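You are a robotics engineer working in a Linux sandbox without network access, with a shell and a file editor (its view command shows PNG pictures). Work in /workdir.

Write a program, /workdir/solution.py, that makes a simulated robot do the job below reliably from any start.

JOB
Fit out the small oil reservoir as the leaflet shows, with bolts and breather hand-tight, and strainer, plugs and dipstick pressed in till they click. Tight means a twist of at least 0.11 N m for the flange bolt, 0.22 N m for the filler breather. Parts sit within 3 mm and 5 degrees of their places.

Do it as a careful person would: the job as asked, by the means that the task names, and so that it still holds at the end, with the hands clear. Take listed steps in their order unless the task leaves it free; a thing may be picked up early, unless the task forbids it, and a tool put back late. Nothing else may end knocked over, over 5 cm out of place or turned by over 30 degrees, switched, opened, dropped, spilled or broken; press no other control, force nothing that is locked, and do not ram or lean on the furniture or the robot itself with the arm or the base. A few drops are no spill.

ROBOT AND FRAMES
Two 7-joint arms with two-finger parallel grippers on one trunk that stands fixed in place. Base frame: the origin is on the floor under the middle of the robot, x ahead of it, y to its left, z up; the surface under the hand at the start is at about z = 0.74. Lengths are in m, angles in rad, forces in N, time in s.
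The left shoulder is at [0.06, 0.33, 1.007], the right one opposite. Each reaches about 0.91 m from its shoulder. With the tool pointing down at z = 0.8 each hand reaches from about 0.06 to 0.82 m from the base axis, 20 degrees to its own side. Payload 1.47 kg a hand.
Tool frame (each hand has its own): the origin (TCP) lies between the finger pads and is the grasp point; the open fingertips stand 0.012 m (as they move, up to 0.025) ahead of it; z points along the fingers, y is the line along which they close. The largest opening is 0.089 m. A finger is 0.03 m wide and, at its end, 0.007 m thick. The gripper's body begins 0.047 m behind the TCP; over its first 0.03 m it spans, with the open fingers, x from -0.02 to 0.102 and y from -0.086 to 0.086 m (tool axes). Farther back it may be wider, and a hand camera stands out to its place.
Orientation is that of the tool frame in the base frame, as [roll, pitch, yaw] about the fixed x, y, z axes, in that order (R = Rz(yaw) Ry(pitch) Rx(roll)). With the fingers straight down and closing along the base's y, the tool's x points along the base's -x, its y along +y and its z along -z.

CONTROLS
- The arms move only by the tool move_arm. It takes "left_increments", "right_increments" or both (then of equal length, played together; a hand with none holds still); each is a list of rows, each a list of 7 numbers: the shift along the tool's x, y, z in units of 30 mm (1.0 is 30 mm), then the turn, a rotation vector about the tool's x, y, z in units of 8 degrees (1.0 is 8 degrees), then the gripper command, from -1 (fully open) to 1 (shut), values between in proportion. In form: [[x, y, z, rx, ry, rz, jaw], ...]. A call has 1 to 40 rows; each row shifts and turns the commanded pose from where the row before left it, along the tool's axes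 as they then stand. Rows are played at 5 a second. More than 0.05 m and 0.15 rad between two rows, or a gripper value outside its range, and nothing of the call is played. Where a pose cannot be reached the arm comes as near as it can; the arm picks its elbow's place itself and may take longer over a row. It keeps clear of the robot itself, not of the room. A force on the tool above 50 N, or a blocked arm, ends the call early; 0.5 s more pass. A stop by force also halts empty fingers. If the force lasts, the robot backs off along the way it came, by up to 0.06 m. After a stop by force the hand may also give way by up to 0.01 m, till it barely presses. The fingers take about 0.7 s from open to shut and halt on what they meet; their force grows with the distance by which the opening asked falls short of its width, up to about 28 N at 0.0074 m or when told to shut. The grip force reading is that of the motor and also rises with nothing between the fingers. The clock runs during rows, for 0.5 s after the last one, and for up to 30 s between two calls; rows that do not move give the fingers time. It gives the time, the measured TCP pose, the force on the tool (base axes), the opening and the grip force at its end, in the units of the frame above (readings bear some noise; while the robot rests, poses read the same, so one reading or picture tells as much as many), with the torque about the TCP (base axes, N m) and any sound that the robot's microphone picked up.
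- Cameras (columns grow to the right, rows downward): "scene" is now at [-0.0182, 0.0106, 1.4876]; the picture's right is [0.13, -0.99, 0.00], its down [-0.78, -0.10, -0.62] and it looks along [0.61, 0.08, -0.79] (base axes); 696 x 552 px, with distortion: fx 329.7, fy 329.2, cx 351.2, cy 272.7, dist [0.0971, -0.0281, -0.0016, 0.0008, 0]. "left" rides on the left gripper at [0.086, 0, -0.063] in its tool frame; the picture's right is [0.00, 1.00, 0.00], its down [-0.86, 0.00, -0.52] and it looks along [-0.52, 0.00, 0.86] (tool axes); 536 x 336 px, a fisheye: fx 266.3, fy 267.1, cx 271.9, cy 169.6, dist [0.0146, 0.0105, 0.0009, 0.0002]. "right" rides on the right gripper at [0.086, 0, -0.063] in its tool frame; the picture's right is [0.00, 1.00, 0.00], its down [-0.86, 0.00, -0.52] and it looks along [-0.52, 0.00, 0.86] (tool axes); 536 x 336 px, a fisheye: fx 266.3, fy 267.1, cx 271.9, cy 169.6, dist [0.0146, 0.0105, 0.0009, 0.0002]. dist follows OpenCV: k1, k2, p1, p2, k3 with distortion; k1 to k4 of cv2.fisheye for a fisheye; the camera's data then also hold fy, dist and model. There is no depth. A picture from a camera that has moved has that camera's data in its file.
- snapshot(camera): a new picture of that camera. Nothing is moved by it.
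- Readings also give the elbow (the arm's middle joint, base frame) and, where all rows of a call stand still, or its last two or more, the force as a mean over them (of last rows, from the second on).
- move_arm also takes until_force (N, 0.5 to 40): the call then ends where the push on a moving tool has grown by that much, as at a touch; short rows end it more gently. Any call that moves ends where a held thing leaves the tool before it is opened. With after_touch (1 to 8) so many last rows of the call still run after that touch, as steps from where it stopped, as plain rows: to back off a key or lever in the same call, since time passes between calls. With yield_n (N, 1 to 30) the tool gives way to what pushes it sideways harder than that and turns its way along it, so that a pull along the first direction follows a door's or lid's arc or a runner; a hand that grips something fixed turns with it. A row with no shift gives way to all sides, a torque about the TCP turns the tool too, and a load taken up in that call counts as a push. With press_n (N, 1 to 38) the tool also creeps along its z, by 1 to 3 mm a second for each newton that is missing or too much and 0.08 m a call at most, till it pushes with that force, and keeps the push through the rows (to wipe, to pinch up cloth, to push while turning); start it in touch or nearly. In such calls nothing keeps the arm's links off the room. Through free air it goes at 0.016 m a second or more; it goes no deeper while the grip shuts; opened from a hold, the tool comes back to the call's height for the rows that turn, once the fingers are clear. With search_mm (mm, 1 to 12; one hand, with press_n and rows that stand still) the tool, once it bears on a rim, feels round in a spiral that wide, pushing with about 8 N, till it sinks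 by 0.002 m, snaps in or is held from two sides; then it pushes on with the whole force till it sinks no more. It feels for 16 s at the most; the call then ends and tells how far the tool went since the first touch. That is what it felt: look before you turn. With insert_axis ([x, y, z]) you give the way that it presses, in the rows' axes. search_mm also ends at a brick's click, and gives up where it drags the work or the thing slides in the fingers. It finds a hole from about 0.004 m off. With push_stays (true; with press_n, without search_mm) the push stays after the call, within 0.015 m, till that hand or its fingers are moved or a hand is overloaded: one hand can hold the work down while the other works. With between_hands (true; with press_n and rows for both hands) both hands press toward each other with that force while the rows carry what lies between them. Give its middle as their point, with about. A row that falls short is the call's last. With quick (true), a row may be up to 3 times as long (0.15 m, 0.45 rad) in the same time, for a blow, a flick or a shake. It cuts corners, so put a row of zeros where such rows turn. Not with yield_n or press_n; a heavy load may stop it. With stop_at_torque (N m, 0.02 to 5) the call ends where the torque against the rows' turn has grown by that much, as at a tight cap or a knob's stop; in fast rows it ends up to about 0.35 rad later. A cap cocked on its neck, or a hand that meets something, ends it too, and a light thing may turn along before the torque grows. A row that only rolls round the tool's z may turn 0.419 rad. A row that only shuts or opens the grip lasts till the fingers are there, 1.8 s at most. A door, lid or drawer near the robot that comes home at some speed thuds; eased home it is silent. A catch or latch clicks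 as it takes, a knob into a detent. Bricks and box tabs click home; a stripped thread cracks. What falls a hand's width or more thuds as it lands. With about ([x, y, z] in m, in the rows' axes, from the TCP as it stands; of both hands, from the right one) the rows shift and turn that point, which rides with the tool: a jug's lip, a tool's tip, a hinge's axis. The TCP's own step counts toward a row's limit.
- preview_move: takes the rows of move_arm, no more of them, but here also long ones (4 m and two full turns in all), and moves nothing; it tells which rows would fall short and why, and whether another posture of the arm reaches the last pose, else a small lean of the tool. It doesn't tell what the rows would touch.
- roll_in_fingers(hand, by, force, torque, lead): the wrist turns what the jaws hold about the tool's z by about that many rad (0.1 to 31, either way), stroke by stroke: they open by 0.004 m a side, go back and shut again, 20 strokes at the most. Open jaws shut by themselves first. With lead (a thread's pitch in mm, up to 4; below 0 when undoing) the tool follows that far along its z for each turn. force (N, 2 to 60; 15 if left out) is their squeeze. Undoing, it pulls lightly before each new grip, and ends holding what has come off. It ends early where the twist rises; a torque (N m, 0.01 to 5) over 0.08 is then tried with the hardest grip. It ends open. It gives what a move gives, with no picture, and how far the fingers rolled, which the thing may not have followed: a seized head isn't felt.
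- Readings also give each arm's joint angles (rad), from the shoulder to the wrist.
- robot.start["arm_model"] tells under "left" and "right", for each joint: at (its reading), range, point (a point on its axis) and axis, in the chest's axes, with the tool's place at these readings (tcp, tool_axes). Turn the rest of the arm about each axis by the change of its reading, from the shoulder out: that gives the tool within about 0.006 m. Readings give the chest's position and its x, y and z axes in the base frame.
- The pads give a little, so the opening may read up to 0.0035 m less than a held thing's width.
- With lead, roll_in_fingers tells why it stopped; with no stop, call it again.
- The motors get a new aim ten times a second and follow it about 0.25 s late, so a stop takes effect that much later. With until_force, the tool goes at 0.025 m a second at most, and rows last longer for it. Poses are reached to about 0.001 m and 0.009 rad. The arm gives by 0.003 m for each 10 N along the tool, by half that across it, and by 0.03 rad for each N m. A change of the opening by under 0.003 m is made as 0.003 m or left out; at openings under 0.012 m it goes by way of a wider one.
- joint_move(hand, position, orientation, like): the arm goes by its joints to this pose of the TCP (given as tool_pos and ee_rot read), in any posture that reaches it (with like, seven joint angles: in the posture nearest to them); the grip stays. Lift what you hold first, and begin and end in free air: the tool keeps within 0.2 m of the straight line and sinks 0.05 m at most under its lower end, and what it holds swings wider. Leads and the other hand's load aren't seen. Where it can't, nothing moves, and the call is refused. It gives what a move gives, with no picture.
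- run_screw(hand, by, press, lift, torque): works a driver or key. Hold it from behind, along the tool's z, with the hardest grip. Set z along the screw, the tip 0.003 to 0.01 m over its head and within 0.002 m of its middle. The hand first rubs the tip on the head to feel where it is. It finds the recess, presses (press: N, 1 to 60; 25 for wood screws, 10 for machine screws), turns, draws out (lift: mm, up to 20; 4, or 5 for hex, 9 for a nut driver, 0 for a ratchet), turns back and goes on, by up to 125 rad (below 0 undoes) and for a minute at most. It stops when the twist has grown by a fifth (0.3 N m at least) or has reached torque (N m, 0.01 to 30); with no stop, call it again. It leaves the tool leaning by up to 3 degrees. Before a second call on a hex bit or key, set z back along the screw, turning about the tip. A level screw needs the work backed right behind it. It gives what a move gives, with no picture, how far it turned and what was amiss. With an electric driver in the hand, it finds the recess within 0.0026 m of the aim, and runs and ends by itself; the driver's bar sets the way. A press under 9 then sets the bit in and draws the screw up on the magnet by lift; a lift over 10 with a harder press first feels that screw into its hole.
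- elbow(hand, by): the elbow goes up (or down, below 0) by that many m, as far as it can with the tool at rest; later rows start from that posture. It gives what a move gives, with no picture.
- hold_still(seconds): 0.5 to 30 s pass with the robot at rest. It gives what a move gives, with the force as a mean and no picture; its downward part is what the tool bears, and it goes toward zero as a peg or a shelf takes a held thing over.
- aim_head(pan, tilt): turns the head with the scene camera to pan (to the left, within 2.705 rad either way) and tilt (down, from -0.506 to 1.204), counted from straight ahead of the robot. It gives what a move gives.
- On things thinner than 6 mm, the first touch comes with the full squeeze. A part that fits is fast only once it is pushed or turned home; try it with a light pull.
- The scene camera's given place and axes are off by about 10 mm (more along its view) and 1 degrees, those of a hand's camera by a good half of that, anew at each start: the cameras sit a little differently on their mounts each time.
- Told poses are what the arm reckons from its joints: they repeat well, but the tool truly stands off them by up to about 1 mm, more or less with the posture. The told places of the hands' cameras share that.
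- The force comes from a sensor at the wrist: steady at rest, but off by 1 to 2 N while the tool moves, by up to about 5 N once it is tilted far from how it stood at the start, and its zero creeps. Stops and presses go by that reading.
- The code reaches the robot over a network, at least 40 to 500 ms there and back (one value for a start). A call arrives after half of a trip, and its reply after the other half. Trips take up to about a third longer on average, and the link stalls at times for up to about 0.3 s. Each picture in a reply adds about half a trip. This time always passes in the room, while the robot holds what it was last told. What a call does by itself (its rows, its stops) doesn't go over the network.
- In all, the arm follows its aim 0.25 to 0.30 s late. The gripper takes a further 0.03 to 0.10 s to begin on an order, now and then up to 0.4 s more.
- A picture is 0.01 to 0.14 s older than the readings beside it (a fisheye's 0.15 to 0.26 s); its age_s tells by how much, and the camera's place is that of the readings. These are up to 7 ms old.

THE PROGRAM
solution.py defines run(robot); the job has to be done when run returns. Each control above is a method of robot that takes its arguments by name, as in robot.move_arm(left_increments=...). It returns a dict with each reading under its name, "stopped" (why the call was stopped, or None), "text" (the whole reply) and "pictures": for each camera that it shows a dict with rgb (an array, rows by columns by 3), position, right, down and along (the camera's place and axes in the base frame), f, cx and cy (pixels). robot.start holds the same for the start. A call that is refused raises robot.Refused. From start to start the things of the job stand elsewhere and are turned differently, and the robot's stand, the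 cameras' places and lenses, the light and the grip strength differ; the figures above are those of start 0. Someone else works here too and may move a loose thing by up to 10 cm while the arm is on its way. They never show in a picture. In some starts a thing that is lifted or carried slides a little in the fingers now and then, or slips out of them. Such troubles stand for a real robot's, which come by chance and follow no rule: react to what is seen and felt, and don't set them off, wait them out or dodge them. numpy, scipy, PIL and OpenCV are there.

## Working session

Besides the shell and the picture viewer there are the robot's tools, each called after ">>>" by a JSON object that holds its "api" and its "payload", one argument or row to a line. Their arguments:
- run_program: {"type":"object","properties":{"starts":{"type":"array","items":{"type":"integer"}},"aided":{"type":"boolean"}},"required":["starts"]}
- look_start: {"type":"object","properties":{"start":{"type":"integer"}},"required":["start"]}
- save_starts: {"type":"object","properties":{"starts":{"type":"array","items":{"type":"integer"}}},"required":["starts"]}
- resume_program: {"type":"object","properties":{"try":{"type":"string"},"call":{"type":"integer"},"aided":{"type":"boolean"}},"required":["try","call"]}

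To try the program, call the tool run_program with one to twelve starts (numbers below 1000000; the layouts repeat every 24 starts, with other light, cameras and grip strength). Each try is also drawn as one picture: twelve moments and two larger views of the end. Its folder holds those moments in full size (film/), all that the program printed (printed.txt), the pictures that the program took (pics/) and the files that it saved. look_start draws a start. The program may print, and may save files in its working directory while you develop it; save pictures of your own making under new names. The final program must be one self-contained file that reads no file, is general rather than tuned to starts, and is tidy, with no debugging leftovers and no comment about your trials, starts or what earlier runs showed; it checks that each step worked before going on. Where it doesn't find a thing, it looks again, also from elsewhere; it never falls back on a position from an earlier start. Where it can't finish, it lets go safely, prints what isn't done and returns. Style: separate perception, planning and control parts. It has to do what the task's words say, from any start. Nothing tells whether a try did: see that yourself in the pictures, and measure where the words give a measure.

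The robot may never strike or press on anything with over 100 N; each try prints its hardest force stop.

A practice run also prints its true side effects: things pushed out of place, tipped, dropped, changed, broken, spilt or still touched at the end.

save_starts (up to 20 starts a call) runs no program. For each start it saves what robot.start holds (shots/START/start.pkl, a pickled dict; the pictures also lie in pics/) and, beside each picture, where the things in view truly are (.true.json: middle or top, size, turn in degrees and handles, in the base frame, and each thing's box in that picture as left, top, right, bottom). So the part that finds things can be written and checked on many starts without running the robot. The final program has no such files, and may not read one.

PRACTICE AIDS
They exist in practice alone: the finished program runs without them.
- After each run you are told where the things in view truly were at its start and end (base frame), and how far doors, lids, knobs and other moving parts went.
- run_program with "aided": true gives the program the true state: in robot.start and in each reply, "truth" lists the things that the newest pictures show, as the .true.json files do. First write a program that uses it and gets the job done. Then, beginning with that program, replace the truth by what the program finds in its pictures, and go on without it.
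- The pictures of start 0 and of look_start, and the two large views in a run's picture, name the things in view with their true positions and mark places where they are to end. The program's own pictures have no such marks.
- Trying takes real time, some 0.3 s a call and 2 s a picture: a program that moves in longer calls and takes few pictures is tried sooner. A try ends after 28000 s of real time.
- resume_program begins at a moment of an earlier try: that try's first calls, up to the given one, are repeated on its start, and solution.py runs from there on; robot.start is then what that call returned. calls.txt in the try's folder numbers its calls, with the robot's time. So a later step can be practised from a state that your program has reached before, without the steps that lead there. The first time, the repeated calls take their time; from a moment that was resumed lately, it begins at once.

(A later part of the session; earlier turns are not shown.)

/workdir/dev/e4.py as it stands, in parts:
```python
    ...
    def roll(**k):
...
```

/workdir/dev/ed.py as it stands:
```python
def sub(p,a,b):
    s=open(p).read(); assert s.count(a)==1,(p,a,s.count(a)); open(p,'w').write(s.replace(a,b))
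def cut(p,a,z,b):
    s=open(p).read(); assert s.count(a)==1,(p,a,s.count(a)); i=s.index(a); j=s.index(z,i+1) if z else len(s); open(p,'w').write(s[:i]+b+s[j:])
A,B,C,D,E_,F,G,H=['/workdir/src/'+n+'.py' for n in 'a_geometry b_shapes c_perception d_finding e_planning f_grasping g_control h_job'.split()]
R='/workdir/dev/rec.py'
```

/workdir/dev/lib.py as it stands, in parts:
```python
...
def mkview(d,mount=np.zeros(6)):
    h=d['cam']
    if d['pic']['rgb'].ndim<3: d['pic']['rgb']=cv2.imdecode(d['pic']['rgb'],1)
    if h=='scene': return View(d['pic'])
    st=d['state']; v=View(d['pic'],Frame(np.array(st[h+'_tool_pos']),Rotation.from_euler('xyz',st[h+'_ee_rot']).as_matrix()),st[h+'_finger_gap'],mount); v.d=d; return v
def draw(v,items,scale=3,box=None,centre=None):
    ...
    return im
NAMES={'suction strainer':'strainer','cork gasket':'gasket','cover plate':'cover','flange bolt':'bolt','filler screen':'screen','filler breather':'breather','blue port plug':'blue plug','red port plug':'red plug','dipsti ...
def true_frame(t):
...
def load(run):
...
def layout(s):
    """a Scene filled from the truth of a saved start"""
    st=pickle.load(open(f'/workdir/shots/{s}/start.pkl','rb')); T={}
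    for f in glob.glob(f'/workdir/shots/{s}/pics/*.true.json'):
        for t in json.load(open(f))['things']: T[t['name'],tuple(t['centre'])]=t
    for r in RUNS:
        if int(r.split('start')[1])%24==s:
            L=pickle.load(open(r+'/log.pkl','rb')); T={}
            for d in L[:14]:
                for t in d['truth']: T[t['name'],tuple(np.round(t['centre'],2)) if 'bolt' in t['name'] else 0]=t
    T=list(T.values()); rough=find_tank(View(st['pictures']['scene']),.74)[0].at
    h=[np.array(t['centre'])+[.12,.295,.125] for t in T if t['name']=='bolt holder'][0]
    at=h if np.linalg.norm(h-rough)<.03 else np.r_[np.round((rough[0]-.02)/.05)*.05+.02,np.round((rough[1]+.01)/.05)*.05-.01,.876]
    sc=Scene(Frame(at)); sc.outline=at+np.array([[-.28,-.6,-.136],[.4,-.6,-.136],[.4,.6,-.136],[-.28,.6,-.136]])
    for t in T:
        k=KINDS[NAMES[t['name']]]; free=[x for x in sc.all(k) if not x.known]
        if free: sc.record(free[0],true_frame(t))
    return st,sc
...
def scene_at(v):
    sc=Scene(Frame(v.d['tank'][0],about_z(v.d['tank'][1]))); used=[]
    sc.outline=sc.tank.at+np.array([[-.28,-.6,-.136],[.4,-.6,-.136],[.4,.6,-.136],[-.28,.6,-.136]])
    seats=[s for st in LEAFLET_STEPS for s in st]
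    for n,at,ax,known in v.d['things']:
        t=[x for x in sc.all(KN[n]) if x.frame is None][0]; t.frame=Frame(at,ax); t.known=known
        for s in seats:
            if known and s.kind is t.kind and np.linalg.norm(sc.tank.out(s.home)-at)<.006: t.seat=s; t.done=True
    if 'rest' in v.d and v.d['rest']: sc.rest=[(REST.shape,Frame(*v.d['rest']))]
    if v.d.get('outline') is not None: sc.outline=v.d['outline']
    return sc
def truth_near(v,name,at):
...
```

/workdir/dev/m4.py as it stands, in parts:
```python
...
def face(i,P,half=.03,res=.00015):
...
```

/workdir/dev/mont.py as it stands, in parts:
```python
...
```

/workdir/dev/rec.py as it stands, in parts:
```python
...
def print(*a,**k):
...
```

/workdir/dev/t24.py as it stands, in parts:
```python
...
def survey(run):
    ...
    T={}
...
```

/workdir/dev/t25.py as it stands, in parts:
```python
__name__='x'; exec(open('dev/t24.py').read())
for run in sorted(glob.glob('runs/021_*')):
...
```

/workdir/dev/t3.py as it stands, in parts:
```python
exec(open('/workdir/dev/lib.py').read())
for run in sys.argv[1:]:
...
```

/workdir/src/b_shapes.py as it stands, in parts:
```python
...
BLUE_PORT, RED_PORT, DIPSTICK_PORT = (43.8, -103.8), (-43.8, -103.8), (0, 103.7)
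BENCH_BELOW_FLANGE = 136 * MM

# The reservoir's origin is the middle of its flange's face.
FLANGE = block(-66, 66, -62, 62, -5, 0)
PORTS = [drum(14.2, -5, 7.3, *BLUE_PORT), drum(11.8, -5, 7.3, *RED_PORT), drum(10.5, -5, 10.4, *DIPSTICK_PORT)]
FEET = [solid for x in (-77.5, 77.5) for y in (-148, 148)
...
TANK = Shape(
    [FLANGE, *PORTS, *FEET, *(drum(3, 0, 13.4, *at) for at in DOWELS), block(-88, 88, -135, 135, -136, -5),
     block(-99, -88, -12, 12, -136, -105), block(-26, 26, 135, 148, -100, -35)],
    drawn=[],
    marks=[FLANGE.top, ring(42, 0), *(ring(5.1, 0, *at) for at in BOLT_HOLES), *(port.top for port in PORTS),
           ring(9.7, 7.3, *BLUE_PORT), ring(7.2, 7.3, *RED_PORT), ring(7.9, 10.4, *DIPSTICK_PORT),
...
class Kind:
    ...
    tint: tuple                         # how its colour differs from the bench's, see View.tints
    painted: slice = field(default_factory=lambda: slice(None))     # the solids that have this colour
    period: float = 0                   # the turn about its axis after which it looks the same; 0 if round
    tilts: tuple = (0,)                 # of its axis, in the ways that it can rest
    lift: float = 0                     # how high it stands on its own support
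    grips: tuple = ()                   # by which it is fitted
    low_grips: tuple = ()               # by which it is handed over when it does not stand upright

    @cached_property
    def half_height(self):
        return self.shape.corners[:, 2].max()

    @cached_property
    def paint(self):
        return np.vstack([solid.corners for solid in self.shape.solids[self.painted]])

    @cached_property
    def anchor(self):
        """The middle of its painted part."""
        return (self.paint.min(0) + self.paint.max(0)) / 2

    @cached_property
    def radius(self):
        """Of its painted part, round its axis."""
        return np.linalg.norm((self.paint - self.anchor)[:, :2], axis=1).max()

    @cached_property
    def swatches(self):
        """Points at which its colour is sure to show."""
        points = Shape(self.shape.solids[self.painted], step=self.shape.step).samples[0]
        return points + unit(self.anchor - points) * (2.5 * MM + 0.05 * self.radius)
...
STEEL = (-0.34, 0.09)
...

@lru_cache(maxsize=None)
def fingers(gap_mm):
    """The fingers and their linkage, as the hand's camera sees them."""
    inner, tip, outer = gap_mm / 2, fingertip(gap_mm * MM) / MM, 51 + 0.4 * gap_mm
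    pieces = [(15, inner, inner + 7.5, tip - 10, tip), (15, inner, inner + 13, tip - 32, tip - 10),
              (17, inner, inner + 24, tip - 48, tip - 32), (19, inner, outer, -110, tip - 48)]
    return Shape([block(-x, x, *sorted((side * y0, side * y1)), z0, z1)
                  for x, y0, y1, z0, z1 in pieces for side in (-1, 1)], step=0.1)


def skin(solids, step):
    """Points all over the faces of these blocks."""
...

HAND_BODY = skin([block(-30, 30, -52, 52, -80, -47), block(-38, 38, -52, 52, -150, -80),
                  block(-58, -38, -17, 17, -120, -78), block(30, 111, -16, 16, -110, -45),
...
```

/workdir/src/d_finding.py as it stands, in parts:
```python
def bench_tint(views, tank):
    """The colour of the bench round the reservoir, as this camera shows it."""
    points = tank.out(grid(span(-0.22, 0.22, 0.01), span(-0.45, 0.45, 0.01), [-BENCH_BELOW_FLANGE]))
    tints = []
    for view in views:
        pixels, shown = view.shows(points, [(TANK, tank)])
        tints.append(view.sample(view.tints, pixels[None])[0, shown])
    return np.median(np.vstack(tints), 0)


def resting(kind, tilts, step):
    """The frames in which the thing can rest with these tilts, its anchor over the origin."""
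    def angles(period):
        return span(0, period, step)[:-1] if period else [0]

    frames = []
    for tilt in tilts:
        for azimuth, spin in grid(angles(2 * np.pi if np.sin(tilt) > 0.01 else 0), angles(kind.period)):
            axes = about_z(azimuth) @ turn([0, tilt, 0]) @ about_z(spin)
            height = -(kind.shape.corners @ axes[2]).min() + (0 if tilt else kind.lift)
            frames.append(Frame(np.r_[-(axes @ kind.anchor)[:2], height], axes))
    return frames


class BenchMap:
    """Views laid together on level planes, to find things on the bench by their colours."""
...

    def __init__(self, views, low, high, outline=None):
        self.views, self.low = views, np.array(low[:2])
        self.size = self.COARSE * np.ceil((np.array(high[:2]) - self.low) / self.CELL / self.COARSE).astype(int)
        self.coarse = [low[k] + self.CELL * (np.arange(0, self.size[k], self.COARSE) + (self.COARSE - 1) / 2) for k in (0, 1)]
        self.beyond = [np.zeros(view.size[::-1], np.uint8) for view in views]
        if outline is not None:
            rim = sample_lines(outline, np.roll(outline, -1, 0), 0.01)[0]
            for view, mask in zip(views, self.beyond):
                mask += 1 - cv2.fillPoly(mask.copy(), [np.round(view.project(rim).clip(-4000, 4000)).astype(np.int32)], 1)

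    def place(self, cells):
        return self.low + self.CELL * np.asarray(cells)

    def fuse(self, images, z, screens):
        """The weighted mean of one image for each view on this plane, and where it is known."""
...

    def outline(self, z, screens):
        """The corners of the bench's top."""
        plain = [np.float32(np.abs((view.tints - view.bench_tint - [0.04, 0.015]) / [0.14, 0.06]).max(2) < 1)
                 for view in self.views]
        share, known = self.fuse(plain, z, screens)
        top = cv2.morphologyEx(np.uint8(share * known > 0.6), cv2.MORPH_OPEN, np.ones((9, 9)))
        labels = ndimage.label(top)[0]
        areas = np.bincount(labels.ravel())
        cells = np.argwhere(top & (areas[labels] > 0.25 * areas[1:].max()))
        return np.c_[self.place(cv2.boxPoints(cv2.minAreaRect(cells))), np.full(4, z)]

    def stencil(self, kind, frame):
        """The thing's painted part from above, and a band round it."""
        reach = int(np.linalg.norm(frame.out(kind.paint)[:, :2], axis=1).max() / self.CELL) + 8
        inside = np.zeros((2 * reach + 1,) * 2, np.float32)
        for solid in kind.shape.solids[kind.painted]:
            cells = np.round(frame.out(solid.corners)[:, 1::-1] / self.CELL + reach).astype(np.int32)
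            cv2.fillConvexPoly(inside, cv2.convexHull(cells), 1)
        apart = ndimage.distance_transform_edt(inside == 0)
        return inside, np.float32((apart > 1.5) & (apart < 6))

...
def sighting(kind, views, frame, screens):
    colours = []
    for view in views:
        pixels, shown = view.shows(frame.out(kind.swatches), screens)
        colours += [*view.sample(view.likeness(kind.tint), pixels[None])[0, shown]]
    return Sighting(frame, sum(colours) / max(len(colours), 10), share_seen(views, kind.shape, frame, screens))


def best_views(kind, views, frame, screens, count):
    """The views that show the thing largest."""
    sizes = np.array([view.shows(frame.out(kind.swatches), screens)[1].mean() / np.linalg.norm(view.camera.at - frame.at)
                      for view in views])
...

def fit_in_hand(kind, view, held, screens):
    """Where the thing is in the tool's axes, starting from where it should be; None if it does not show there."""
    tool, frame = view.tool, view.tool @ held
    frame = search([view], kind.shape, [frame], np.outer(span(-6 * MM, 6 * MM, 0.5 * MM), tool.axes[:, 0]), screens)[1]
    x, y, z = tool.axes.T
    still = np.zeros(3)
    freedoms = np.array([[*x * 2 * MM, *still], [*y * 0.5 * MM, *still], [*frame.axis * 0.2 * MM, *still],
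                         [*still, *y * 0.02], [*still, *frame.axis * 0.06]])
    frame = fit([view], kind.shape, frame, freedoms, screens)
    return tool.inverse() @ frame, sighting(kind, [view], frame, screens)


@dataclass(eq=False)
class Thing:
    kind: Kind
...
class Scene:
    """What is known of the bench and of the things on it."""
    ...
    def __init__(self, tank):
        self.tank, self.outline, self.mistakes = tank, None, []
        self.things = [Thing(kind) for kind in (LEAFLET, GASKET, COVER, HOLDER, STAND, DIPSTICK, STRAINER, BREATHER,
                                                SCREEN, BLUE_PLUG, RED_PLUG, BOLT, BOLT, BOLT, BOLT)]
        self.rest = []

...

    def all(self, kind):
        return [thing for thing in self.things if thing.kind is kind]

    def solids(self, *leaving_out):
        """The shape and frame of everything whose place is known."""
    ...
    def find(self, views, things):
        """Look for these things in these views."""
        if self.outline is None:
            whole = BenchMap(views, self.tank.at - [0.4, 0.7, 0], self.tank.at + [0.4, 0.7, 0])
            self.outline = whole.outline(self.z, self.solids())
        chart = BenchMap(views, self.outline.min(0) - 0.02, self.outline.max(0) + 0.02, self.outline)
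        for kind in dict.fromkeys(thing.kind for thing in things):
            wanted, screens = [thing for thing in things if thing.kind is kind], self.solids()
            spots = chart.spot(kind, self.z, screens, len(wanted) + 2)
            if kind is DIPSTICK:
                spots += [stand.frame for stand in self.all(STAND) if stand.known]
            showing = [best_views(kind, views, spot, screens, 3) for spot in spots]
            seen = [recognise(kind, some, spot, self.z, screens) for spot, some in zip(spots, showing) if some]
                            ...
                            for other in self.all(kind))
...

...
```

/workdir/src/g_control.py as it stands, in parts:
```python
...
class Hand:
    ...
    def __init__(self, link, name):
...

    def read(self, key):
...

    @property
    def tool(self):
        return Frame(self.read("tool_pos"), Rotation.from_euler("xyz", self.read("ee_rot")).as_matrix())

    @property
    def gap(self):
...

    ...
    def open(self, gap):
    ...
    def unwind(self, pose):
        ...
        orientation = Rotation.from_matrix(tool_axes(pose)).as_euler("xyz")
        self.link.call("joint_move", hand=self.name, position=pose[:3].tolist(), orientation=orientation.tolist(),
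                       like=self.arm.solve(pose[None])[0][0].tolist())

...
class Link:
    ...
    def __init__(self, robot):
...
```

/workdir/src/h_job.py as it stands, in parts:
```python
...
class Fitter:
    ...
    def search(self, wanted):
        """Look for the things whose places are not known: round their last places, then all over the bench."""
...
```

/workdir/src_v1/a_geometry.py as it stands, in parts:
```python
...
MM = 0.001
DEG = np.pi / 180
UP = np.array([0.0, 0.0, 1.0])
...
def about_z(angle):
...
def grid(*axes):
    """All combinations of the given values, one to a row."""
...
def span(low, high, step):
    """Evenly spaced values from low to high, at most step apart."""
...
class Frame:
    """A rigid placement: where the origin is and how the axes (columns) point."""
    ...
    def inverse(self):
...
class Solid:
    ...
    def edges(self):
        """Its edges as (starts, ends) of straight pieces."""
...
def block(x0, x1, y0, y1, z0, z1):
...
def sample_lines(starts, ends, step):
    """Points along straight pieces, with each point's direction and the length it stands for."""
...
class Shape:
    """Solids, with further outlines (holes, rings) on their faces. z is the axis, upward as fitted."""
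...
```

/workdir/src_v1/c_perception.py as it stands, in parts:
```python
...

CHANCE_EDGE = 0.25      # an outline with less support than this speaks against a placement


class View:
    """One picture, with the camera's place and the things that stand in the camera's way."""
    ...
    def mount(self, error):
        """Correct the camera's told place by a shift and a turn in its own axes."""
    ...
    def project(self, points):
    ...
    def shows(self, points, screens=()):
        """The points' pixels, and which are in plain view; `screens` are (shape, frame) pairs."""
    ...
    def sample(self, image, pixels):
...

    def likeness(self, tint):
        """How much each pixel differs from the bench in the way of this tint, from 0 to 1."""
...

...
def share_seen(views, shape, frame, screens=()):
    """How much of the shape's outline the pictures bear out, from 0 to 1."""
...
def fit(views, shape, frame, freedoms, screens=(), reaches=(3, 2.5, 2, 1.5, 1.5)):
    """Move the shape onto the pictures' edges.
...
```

```bash
cd /workdir && rm -rf src_v2 && cp -r src src_v2 && python3 - <<'EOF'
exec(open('dev/ed.py').read())
sub(B,'''BENCH_BELOW_FLANGE = 136 * MM

# The reservoir's origin is the middle of its flange's face.
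''','''BENCH_BELOW_FLANGE = 136 * MM

# The reservoir's origin is the middle of its flange's face. It is bolted to the bench.
BENCH_TOP = block(-250, 440, -600, 600, -137, -136).top
''')
cut(B,'''    pieces = [(15, inner''','''    return Shape([block(-x''','''    pieces = [(15, inner, inner + 7.5, tip - 10, tip), (15, inner, inner + 13, tip - 32, tip - 10),
              (17, inner, inner + 26, -47, tip - 32), (9, inner, outer, -75, tip - 52)]
''')
cut(B,'HAND_BODY = skin(','@lru_cache(maxsize=None)\ndef hand_cloud','''def palm(z, half_x, half_y, squareness):
    """A cross-section of the gripper's body: a rectangle with rounded corners."""
    rays = level(np.arange(24) * 15 * DEG) * [half_x, half_y, 0]
    return (rays / np.linalg.norm(rays[:, :2] / [half_x, half_y], squareness, axis=1)[:, None] + [0, 0, z]) * MM


# The palm and wrist, the box on the palm's back, and the camera on its bracket.
HAND_BODY = np.vstack([
    palm(-47, 13, 26, 5), *(palm(z, *size, 5) for z, *size in np.linspace([-47, 26, 52], [-152, 37, 47], 9)),
    *(palm(z, 50, 50, 2) for z in span(-300, -165, 20)),
    skin([block(-56, -30, -17, 17, -117, -78), block(64, 105, -14, 14, -100, -55), block(35, 64, -6, 6, -130, -88)], 14 * MM)])


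''')
# declipping
cut(C,'''    @cached_property
    def tints(self):''','''    def likeness''','''    @cached_property
    def tints(self):
        """Each pixel's colour regardless of brightness: red against blue, and both against green.

        A channel that is overexposed is taken to be as near to the bench's colour as it can be.
        """
        levels = cv2.GaussianBlur(np.log(self.rgb.astype(np.float32) + 8), (0, 0), 0.7)
        bench = np.float32([self.bench_tint[0] / 2, -self.bench_tint[1] / 2, -self.bench_tint[0] / 2])
        clipped = levels > np.log(CLIPPED + 8)
        light = ((levels - bench) * ~clipped).sum(2) / np.maximum((~clipped).sum(2), 1)
        light = np.where(clipped.all(2), (levels - bench).max(2), light)[..., None]
        red, green, blue = np.moveaxis(np.where(clipped, np.maximum(levels, light + bench), levels), 2, 0)
        return np.float32(np.dstack([red - blue, red + blue - 2 * green]))

''')
sub(C,'''speaks against a placement
''','''speaks against a placement
CLIPPED = 248           # the level from which a colour channel may be overexposed
''')
cut(D,'    tints = []\n    for view in views:','def resting','''    colours = []
    for view in views:
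        pixels, shown = view.shows(points, [(TANK, tank)])
        colours.append(view.sample(view.rgb, pixels[None])[0, shown])
    colours = np.vstack(colours)
    red, green, blue = np.log(colours[colours.max(1) <= max(CLIPPED, np.percentile(colours.max(1), 5))] + 8.0).T
    return np.median([red - blue, red + blue - 2 * green], 1)


''')
cut(D,'    def __init__(self, views, low, high, outline=None):','    def place(','''    def __init__(self, views, outline):
        self.views, self.low = views, outline.min(0)[:2]
        self.size = self.COARSE * np.ceil(np.ptp(outline, axis=0)[:2] / self.CELL / self.COARSE).astype(int)
        self.coarse = [low + self.CELL * (np.arange(0, size, self.COARSE) + (self.COARSE - 1) / 2)
                       for low, size in zip(self.low, self.size)]
        rim = sample_lines(outline, np.roll(outline, -1, 0), 0.01)[0]
        self.beyond = [cv2.fillPoly(np.ones(view.size[::-1], np.uint8), [np.int32(view.project(rim).clip(-4000, 4000))], 0)
                       for view in views]

''')
cut(D,'    def outline(self, z, screens):','    def stencil','')
cut(D,'        if self.outline is None:','        for kind in dict','        chart = BenchMap(views, self.outline)\n')
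sub(D,"self.tank, self.outline, self.mistakes = tank, None, []","self.tank, self.mistakes = tank, []")
sub(D,'''    def all(self, kind):''','''    @property
    def outline(self):
        return self.tank.out(BENCH_TOP)

    def all(self, kind):''')
cut(D,'def fit_in_hand','@dataclass(eq=False)\nclass Thing','''def fit_in_hand(kind, view, held, screens):
    """Where the held thing is in the tool's axes, allowing for a slide downward, and the share of its edges seen."""
    across, still = view.tool.axes[:, 1], np.zeros(3)
    along = np.cross(across, UP)
    shifts = grid(span(-2 * MM, 10 * MM, 0.5 * MM), [-3 * MM, 0, 3 * MM] if kind.radius > 0.05 else [0]) @ np.array([-UP, along])
    frame = search([view], kind.shape, [view.tool @ held], shifts, screens)[1]
    freedoms = np.array([[*along * 0.7 * MM, *still], [*across * 0.5 * MM, *still], [*UP * 3 * MM, *still],
                         [*still, *across * 0.01], [*still, *frame.axis * 0.06]])
    frame = fit([view], kind.shape, frame, freedoms, screens)
    return view.tool.inverse() @ frame, share_seen([view], kind.shape, frame, screens)


''')
sub('/workdir/dev/lib.py',"; sc.outline=at+np.array([[-.28,-.6,-.136],[.4,-.6,-.136],[.4,.6,-.136],[-.28,.6,-.136]])","")
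sub('/workdir/dev/lib.py',"    sc.outline=sc.tank.at+np.array([[-.28,-.6,-.136],[.4,-.6,-.136],[.4,.6,-.136],[-.28,.6,-.136]])\n","")
sub('/workdir/dev/lib.py',"    if v.d.get('outline') is not None: sc.outline=v.d['outline']\n","")
EOF
cat > dev/t28.py <<'EOF'
# survey test, with optional overexposure
__name__='x'; exec(open('dev/t24.py').read())
def expose(V,level):
    for h in('left','right'):
        W=[v for v in V if v.d['cam']==h]
        if not W: continue
        tank=Frame(W[-1].d['tank'][0],about_z(W[-1].d['tank'][1]))
        if level:
            pts=tank.out(grid(span(-0.22,0.22,0.01),span(-0.45,0.45,0.01),[-BENCH_BELOW_FLANGE])); C=[]
            for v in W[-4:]:
                px,sh=v.shows(pts,[(TANK,tank)]); C.append(v.sample(v.rgb,px[None])[0,sh])
            g=level/np.median(np.vstack(C)[:,0])
            for v in W:
                v.d['pic']['rgb']=np.uint8((v.rgb*g).clip(0,255)); d=v.d; v.__init__(d['pic'],v.tool,d['state'][h+'_finger_gap'],W[-1].d['mount']); v.d=d
        else:
            for v in W: v.mount(W[-1].d['mount'])
        bt=bench_tint(W[:4],tank)
        for v in W: v.bench_tint=bt; v.__dict__.pop('tints',None)
def score(sc,T):
    out=[]
    for t in sc.things:
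        n=t.kind.name.replace('dipstick stand','stand')
        if not t.known: out.append('no '+n); continue
        c=[x for (m,_),x in T.items() if m==n]
        x=min(c,key=lambda x:np.linalg.norm(x['centre']-t.frame.at)); e=(t.frame.at-x['centre'])*1e3
        if np.linalg.norm(e)>6: out.append('%s %s'%(n,np.round(e).astype(int).tolist()))
    return out
if sys.argv[0].endswith('t28.py'):
  level=int(sys.argv[1])
  for run in sys.argv[2:]:
    t0=time.time(); V,tank,T,A=survey(run); V=A[9:17]; expose(A[1:17],level); sc=Scene(tank); sc.find(V,sc.things)
    print(run[-3:],'%.0fs'%(time.time()-t0),score(sc,T),flush=True)
EOF
(python3 dev/t28.py 0 runs/021_* > tmp/o0.txt &) ; python3 dev/t28.py 260 runs/021_* > tmp/o1.txt; sleep 5; cat tmp/o0.txt tmp/o1.txt
```

```text
Traceback (most recent call last):
  File "/workdir/dev/t28.py", line 31, in <module>
    t0=time.time(); V,tank,T,A=survey(run); V=A[9:17]; expose(A[1:17],level); sc=Scene(tank); sc.find(V,sc.things)
                                                                                              ~~~~~~~^^^^^^^^^^^^^
  File "/workdir/src/d_finding.py", line 211, in find
    seen = [recognise(kind, some, spot, self.z, screens) for spot, some in zip(spots, showing) if some]
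            ~~~~~~~~~^^^^^^^^^^^^^^^^^^^^^^^^^^^^^^^^^^^
  File "/workdir/src/d_finding.py", line 148, in recognise
    rough = best_fit(kind, views, frames or [rough], reach, lifts, screens)
  File "/workdir/src/d_finding.py", line 132, in best_fit
    tries = sorted((search(views, kind.shape, [frame], shifts, screens) for frame in frames), key=lambda found: -found[0])
  File "/workdir/src/d_finding.py", line 132, in <genexpr>
    tries = sorted((search(views, kind.shape, [frame], shifts, screens) for frame in frames), key=lambda found: -found[0])
                    ~~~~~~^^^^^^^^^^^^^^^^^^^^^^^^^^^^^^^^^^^^^^^^^^^^^
  File "/workdir/src/c_perception.py", line 149, in search
    outline = trace(view, shape, frame, screens)
  File "/workdir/src/c_perception.py", line 120, in trace
    points, directions, lengths = shape.outline(frame.into(view.camera.at))
                                  ~~~~~~~~~~~~~^^^^^^^^^^^^^^^^^^^^^^^^^^^^
  File "/workdir/src/a_geometry.py", line 228, in outline
    flanks = [solid.flanks(eye) for solid in self.drawn if solid.round]
              ~~~~~~~~~~~~^^^^^
  File "/workdir/src/a_geometry.py", line 176, in flanks
    outward = level(bearing(eye - low) + np.arccos(cosine) * np.array([-1, 1]))
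TypeError: 'int' object is not callable
Traceback (most recent call last):
  File "/workdir/dev/t28.py", line 31, in <module>
    t0=time.time(); V,tank,T,A=survey(run); V=A[9:17]; expose(A[1:17],level); sc=Scene(tank); sc.find(V,sc.things)
                                                                                              ~~~~~~~^^^^^^^^^^^^^
  File "/workdir/src/d_finding.py", line 211, in find
    seen = [recognise(kind, some, spot, self.z, screens) for spot, some in zip(spots, showing) if some]
            ~~~~~~~~~^^^^^^^^^^^^^^^^^^^^^^^^^^^^^^^^^^^
  File "/workdir/src/d_finding.py", line 148, in recognise
    rough = best_fit(kind, views, frames or [rough], reach, lifts, screens)
  File "/workdir/src/d_finding.py", line 132, in best_fit
    tries = sorted((search(views, kind.shape, [frame], shifts, screens) for frame in frames), key=lambda found: -found[0])
  File "/workdir/src/d_finding.py", line 132, in <genexpr>
    tries = sorted((search(views, kind.shape, [frame], shifts, screens) for frame in frames), key=lambda found: -found[0])
                    ~~~~~~^^^^^^^^^^^^^^^^^^^^^^^^^^^^^^^^^^^^^^^^^^^^^
  File "/workdir/src/c_perception.py", line 149, in search
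    outline = trace(view, shape, frame, screens)
  File "/workdir/src/c_perception.py", line 120, in trace
    points, directions, lengths = shape.outline(frame.into(view.camera.at))
                                  ~~~~~~~~~~~~~^^^^^^^^^^^^^^^^^^^^^^^^^^^^
  File "/workdir/src/a_geometry.py", line 228, in outline
    flanks = [solid.flanks(eye) for solid in self.drawn if solid.round]
              ~~~~~~~~~~~~^^^^^
  File "/workdir/src/a_geometry.py", line 176, in flanks
    outward = level(bearing(eye - low) + np.arccos(cosine) * np.array([-1, 1]))
TypeError: 'int' object is not callable
```

```bash
cd /workdir && sed -i 's/\blevel\b/lvl/g' dev/t28.py && export OMP_NUM_THREADS=1 OPENBLAS_NUM_THREADS=1; python3 dev/t28.py 0 runs/021_* > tmp/o0.txt & cd /workdir; python3 dev/t28.py 260 runs/021_* > tmp/o1.txt; wait; cat tmp/o0.txt; echo; cat tmp/o1.txt
```

```text
120 42s []
121 45s []
122 42s []
123 42s []
124 43s []
125 44s []
126 44s []
127 41s []
128 40s ['leaflet [70, 13, 0]', 'strainer [262, -639, 21]', 'breather [207, 526, 3]', 'bolt [472, 194, 0]']
129 43s []
130 43s []
131 45s []

120 38s ['no holder', 'no strainer', 'no bolt']
121 42s ['leaflet [73, 65, 0]', 'no holder', 'strainer [479, -325, 1]', 'no screen', 'no bolt', 'bolt [254, 202, 0]']
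122 37s ['leaflet [-40, 109, 0]', 'no holder', 'strainer [293, -166, 0]', 'breather [481, 211, 2]', 'bolt [530, 250, 0]', 'bolt [477, 307, -1]', 'bolt [538, 210, -1]', 'bolt [520, 343, 0]']
123 39s ['leaflet [72, 11, -1]', 'no holder', 'no strainer', 'bolt [186, 427, -1]', 'bolt [243, 419, 0]', 'bolt [270, 417, 0]']
124 43s ['leaflet [63, 35, 0]', 'no holder', 'no strainer', 'no bolt', 'no bolt']
125 40s ['leaflet [-18, 105, -1]', 'no holder', 'breather [314, 519, 2]', 'blue plug [617, 371, 0]', 'bolt [248, 316, 0]', 'bolt [169, 397, 0]']
126 43s ['no leaflet', 'no holder', 'no strainer', 'no breather', 'bolt [477, 364, -1]', 'bolt [408, 471, -1]']
127 44s ['leaflet [77, 31, -1]', 'no holder', 'strainer [283, -428, -2]', 'breather [265, 561, 3]', 'no bolt', 'bolt [322, 101, -1]']
128 43s ['leaflet [70, 13, 0]', 'no holder', 'no strainer', 'breather [207, 526, 3]', 'no bolt', 'bolt [446, 590, 0]', 'bolt [496, 192, 0]', 'bolt [472, 194, 0]']
129 40s ['leaflet [85, 124, -1]', 'no holder', 'no strainer', 'bolt [202, 427, -1]']
130 41s ['leaflet [-11, 145, 0]', 'no holder', 'no strainer', 'breather [80, 660, 1]', 'no bolt', 'no bolt', 'bolt [400, 327, -1]', 'bolt [464, 350, -1]']
131 44s ['leaflet [82, 83, -2]', 'no holder', 'no strainer', 'breather [23, 683, 0]']
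```

```bash
cd /workdir && cat > dev/t29.py <<'EOF'
exec(open('dev/lib.py').read())
def lv(rgb,v,tank):
    pts=tank.out(grid(span(-0.24,0.2,0.01),span(-0.59,0.59,0.01),[-BENCH_BELOW_FLANGE])); px,sh=v.shows(pts,[(TANK,tank)])
    return (np.median(v.sample(rgb,px[None])[0,sh][:,0]) if sh.sum()>20 else 0),rgb.mean()
for s in range(120,132):
    o=[]
    for c in('left','right'):
        j=json.load(open(f'runs/021_start{s}/pics/000_{c}.json')); rgb=cv2.imread(f'runs/021_start{s}/pics/000_{c}.png')[...,::-1].copy()
        st,sc=layout(s%24)
        j['rgb']=rgb; j.setdefault('f',j.get('fx')); o.append(np.round(lv(rgb,View(j),sc.tank)).tolist()+[np.round(j['position'],2).tolist()])
    print(s,o)
out=[]
for s in [*range(24),*range(200,240)]:
    st=pickle.load(open(f'shots/{s}/start.pkl','rb')); _,sc=layout(s%24)
    out+=[(int(lv(st['pictures'][c]['rgb'],View(st['pictures'][c]),sc.tank)[0]),s,c[0]) for c in('left','right')]
print([x[0] for x in sorted(out)]); print(sorted(out)[-10:])
EOF
python3 dev/t29.py
```

```text
120 [[177.0, 136.0, [0.28, 0.28, 1.17]], [160.0, 124.0, [0.38, -0.02, 1.13]]]Traceback (most recent call last):
  File "/workdir/dev/t29.py", line 9, in <module>
    st,sc=layout(s%24)
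          ~~~~~~^^^^^^
  File "<string>", line 58, in layout
IndexError: list index out of range
```

View /workdir/runs/021_start128/pics/000_left.png

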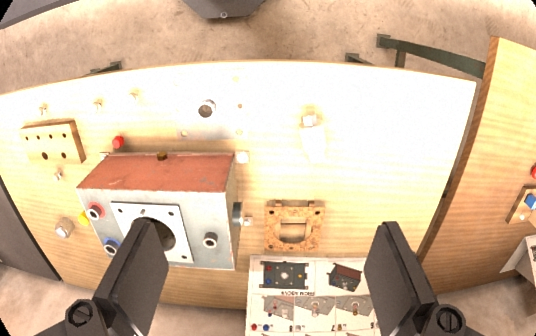

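```bash
cd /workdir && python3 - <<'EOF'
import glob,cv2,numpy as np
out=[]
for f in glob.glob('shots/*/pics/000_*.png')+glob.glob('runs/021*/pics/000_*.png'):
    if 'scene' in f: continue
    im=cv2.imread(f); out.append((round(float((im[...,2]>248).mean()),2),int(np.percentile(im[...,2],75)),f.split('/')[1][-3:]+f.split('_')[-1][0]))
out.sort(key=lambda x:x[1]); print(len(out),[x[1] for x in out[::6]]); print(out[:4],out[-14:]); print([x for x in out if x[2][:2] in('12','13') and len(x[2])==4])
EOF
```

```text
152 [123, 137, 142, 150, 153, 154, 157, 161, 166, 170, 175, 177, 179, 181, 185, 187, 192, 195, 201, 202, 207, 209, 212, 219, 223, 239]
[(0.0, 123, '220l'), (0.0, 126, '123r'), (0.0, 132, '207l'), (0.0, 132, '6l')] [(0.09, 219, '230r'), (0.14, 219, '8l'), (0.06, 219, '223r'), (0.06, 219, '20l'), (0.15, 220, '206r'), (0.18, 223, '231l'), (0.09, 223, '210r'), (0.13, 223, '214l'), (0.19, 224, '4l'), (0.21, 229, '1l'), (0.13, 230, '210l'), (0.2, 235, '217r'), (0.22, 239, '209l'), (0.47, 255, '128l')]
[(0.0, 126, '123r'), (0.0, 152, '126r'), (0.0, 161, '126l'), (0.0, 161, '127l'), (0.0, 171, '122r'), (0.06, 174, '124l'), (0.0, 176, '125l'), (0.02, 177, '130r'), (0.0, 177, '127r'), (0.04, 177, '128r'), (0.05, 178, '131r'), (0.0, 178, '120r'), (0.0, 185, '123l'), (0.04, 185, '130l'), (0.0, 186, '129r'), (0.0, 187, '122l'), (0.0, 190, '120l'), (0.0, 192, '131l'), (0.16, 193, '125r'), (0.07, 194, '124r'), (0.03, 200, '129l'), (0.0, 202, '121l'), (0.02, 207, '121r'), (0.47, 255, '128l')]
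```

```bash
cd /workdir && export OMP_NUM_THREADS=1 OPENBLAS_NUM_THREADS=1; python3 dev/t28.py 215 runs/021_start12[0-5] > tmp/o0.txt & cd /workdir; python3 dev/t28.py 215 runs/021_start12[6-9] runs/021_start13* > tmp/o1.txt; wait; cat tmp/o0.txt tmp/o1.txt; cp dev/t28.py tmp/t28.py; python3 -m cProfile -s cumtime dev/t28.py 0 runs/021_start120 | head -40 | cut -c1-130
```

```text
120 44s ['leaflet [102, -27, -1]', 'no holder', 'strainer [411, -10, 0]']
121 45s []
122 40s ['leaflet [8, 106, 0]', 'no holder', 'strainer [288, -203, 0]', 'bolt [144, 468, 1]']
123 41s ['leaflet [13, 104, 0]', 'no holder', 'strainer [347, -513, 17]', 'breather [93, 332, 1]', 'bolt [177, 507, -1]']
124 44s ['leaflet [62, 35, -1]', 'no holder', 'no bolt']
125 45s ['no holder']
126 48s ['leaflet [18, -10, -1]', 'no holder', 'no strainer', 'bolt [-51, 266, -1]']
127 45s ['leaflet [77, 31, -1]', 'bolt [438, 414, -1]']
128 37s ['no leaflet', 'no gasket', 'no holder', 'strainer [259, -648, 20]', 'no breather', 'red plug [479, 314, 1]', 'bolt [563, 310, 1]']
129 42s []
130 43s ['leaflet [58, 49, -1]', 'strainer [160, -808, 19]', 'breather [137, 462, 1]', 'no bolt', 'bolt [389, 477, -1]']
131 42s ['leaflet [-39, 94, -2]', 'strainer [198, -222, 18]', 'bolt [375, 422, -2]']
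120 44s []
         5187309 function calls (5158966 primitive calls) in 44.667 seconds

   Ordered by: cumulative time

   ncalls  tottime  percall  cumtime  percall filename:lineno(function)
    549/1    0.015    0.000   44.691   44.691 {built-in method builtins.exec}
        1    0.001    0.001   44.691   44.691 t28.py:1(<module>)
        1    0.019    0.019   43.456   43.456 d_finding.py:202(find)
       12    0.327    0.027   26.557    2.213 d_finding.py:68(spot)
     1936   23.056    0.012   23.056    0.012 {filter2D}
       35    0.010    0.000   16.751    0.479 d_finding.py:138(recognise)
       47    0.004    0.000   16.472    0.350 d_finding.py:128(best_fit)
     2282    0.103    0.000   12.127    0.005 c_perception.py:144(search)
22756/12960    0.026    0.000   11.550    0.001 {built-in method builtins.sorted}
     2171    0.009    0.000   11.536    0.005 d_finding.py:132(<genexpr>)
     7275    0.568    0.000   10.560    0.001 c_perception.py:119(trace)
     7275    0.224    0.000    6.176    0.001 a_geometry.py:225(outline)
     9443    0.071    0.000    5.564    0.001 a_geometry.py:222(hides)
    49635    2.353    0.000    5.329    0.000 a_geometry.py:147(hides)
      158    0.003    0.000    4.295    0.027 d_finding.py:118(refine)
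      158    0.178    0.001    4.287    0.027 c_perception.py:170(fit)
     5365    3.035    0.001    4.259    0.001 c_perception.py:129(edge_support)
   301026    3.512    0.000    3.512    0.000 {method 'reduce' of 'numpy.ufunc' objects}
     7648    0.577    0.000    2.994    0.000 c_perception.py:61(shows)
       72    0.005    0.000    1.979    0.027 __init__.py:1(<module>)
    16563    0.605    0.000    1.674    0.000 c_perception.py:30(project)
       20    0.102    0.005    1.082    0.054 d_finding.py:45(fuse)
    61076    0.335    0.000    1.070    0.000 a_geometry.py:32(unit)
   109400    0.490    0.000    1.066    0.000 _linalg.py:2623(norm)
    39460    0.043    0.000    0.979    0.000 fromnumeric.py:51(_wrapfunc)
    50822    0.037    0.000    0.978    0.000 {method 'max' of 'numpy.ndarray' objects}
    11892    0.258    0.000    0.972    0.000 a_geometry.py:168(flanks)
    50822    0.021    0.000    0.941    0.000 _methods.py:41(_amax)
     1910    0.301    0.000    0.896    0.000 c_perception.py:155(edge_offsets)
    51073    0.034    0.000    0.879    0.000 {method 'min' of 'numpy.ndarray' objects}
    51073    0.019    0.000    0.845    0.000 _methods.py:45(_amin)
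    648/7    0.005    0.000    0.814    0.116 <frozen importlib._bootstrap>:1349(_find_and_load)
    646/7    0.003    0.000    0.813    0.116 <frozen importlib._bootstrap>:1304(_find_and_load_unlocked)
    619/7    0.003    0.000    0.812    0.116 <frozen importlib._bootstrap>:911(_load_unlocked)
```

```bash
cd /workdir && cat > dev/t30.py <<'EOF'
sys_argv0=None
__name__='x'; exec(open('dev/t28.py').read())
def raw(v):
    red, green, blue = np.moveaxis(cv2.GaussianBlur(np.log(v.rgb.astype(np.float32) + 8), (0, 0), 0.7), 2, 0)
    return np.dstack([red - blue, red + blue - 2 * green])
ims=[]
for run,lvl in (('120',0),('120',215),('128',0),('123',215),('126',260)):
    V,tank,T,A=survey('runs/021_start'+run); V=A[9:17]; expose(A[1:17],lvl); sc=Scene(tank)
    ch=BenchMap(V,sc.outline); row=[]
    rgb=np.dstack([ch.fuse([np.float32(v.rgb[...,k]) for v in V],sc.z,sc.solids())[0] for k in range(3)])
    row.append(np.uint8(rgb.clip(0,255)))
    a=ch.fuse([v.likeness(STEEL) for v in V],sc.z,sc.solids())[0]
    for v in V: v.likenesses={}; v.__dict__['tints']=raw(v)
    b=ch.fuse([v.likeness(STEEL) for v in V],sc.z,sc.solids())[0]
    c=ch.fuse([cv2.GaussianBlur(v.edges.max(0),(0,0),2) for v in V],sc.z,sc.solids())[0]*2
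    row+=[np.uint8(np.dstack([x.clip(0,1)*255]*3)) for x in(a,b,c)]
    ims.append(np.hstack([cv2.resize(r[::-1,::-1],None,fx=.8,fy=.8,interpolation=cv2.INTER_AREA) for r in row]))
cv2.imwrite('tmp/a.png',np.vstack(ims)[...,::-1])
EOF
python3 dev/t30.py
```

```text
(no output)
```

View /workdir/tmp/a.png

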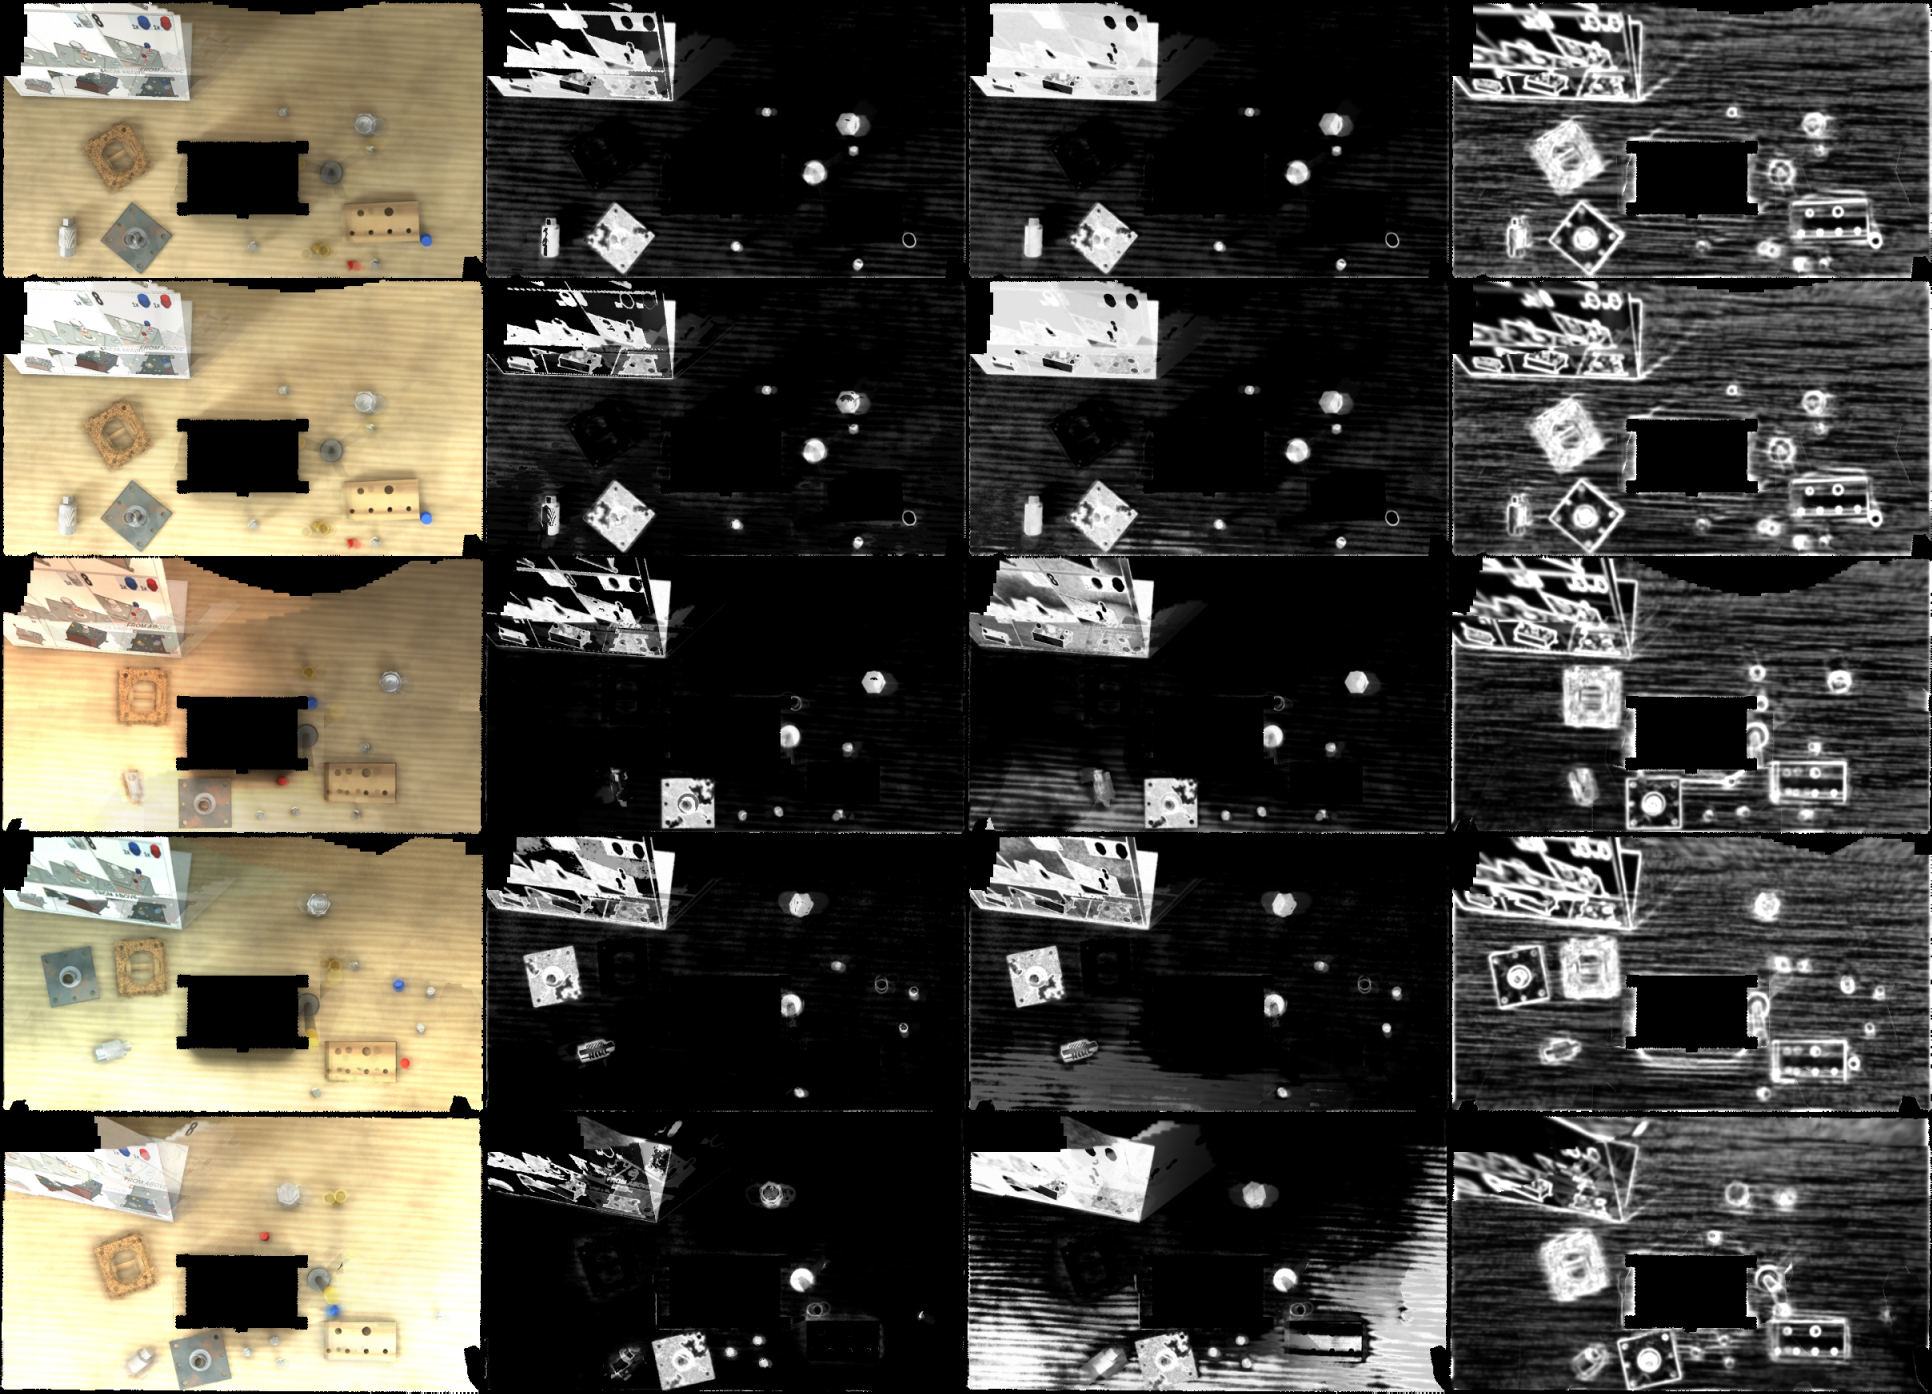

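```bash
cd /workdir && python3 - <<'EOF'
exec(open('dev/ed.py').read())
cut(C,'''    @cached_property
    def tints(self):''','''    def likeness''','''    @cached_property
    def tints(self):
        """Each pixel's colour regardless of brightness: red against blue, and both against green.

        Where glare on the wood overexposes green or red, they are made up from the other channels.
        """
        red, green, blue = np.moveaxis(cv2.GaussianBlur(np.log(self.rgb.astype(np.float32) + 8), (0, 0), 0.7), 2, 0)
        red_lead, green_lead = np.float32([[0.5, 0.5], [0.5, -0.5]]) @ np.float32(self.bench_tint)
        top = np.log(CLIPPED + 8)
        green = np.where((green > top) & (blue < top - 0.1), np.maximum(green, blue + green_lead), green)
        red = np.where(red > top, np.maximum(red, green + red_lead + 0.65 * (green - blue - green_lead)), red)
        return np.dstack([red - blue, red + blue - 2 * green])

''')
EOF
export OMP_NUM_THREADS=1 OPENBLAS_NUM_THREADS=1; python3 dev/t28.py 215 runs/021_start12[0-5] > tmp/o0.txt & cd /workdir; python3 dev/t28.py 215 runs/021_start12[679] runs/021_start13* > tmp/o1.txt;  python3 dev/t28.py 0 runs/021_start128 >> tmp/o1.txt; wait; cat tmp/o0.txt tmp/o1.txt
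```

```text
120 45s ['leaflet [1, 35, 0]']
121 43s []
122 40s []
123 40s ['strainer [347, -513, 17]', 'no breather']
124 45s []
125 42s []
126 45s []
127 41s []
129 43s []
130 43s []
131 43s []
128 38s []
```

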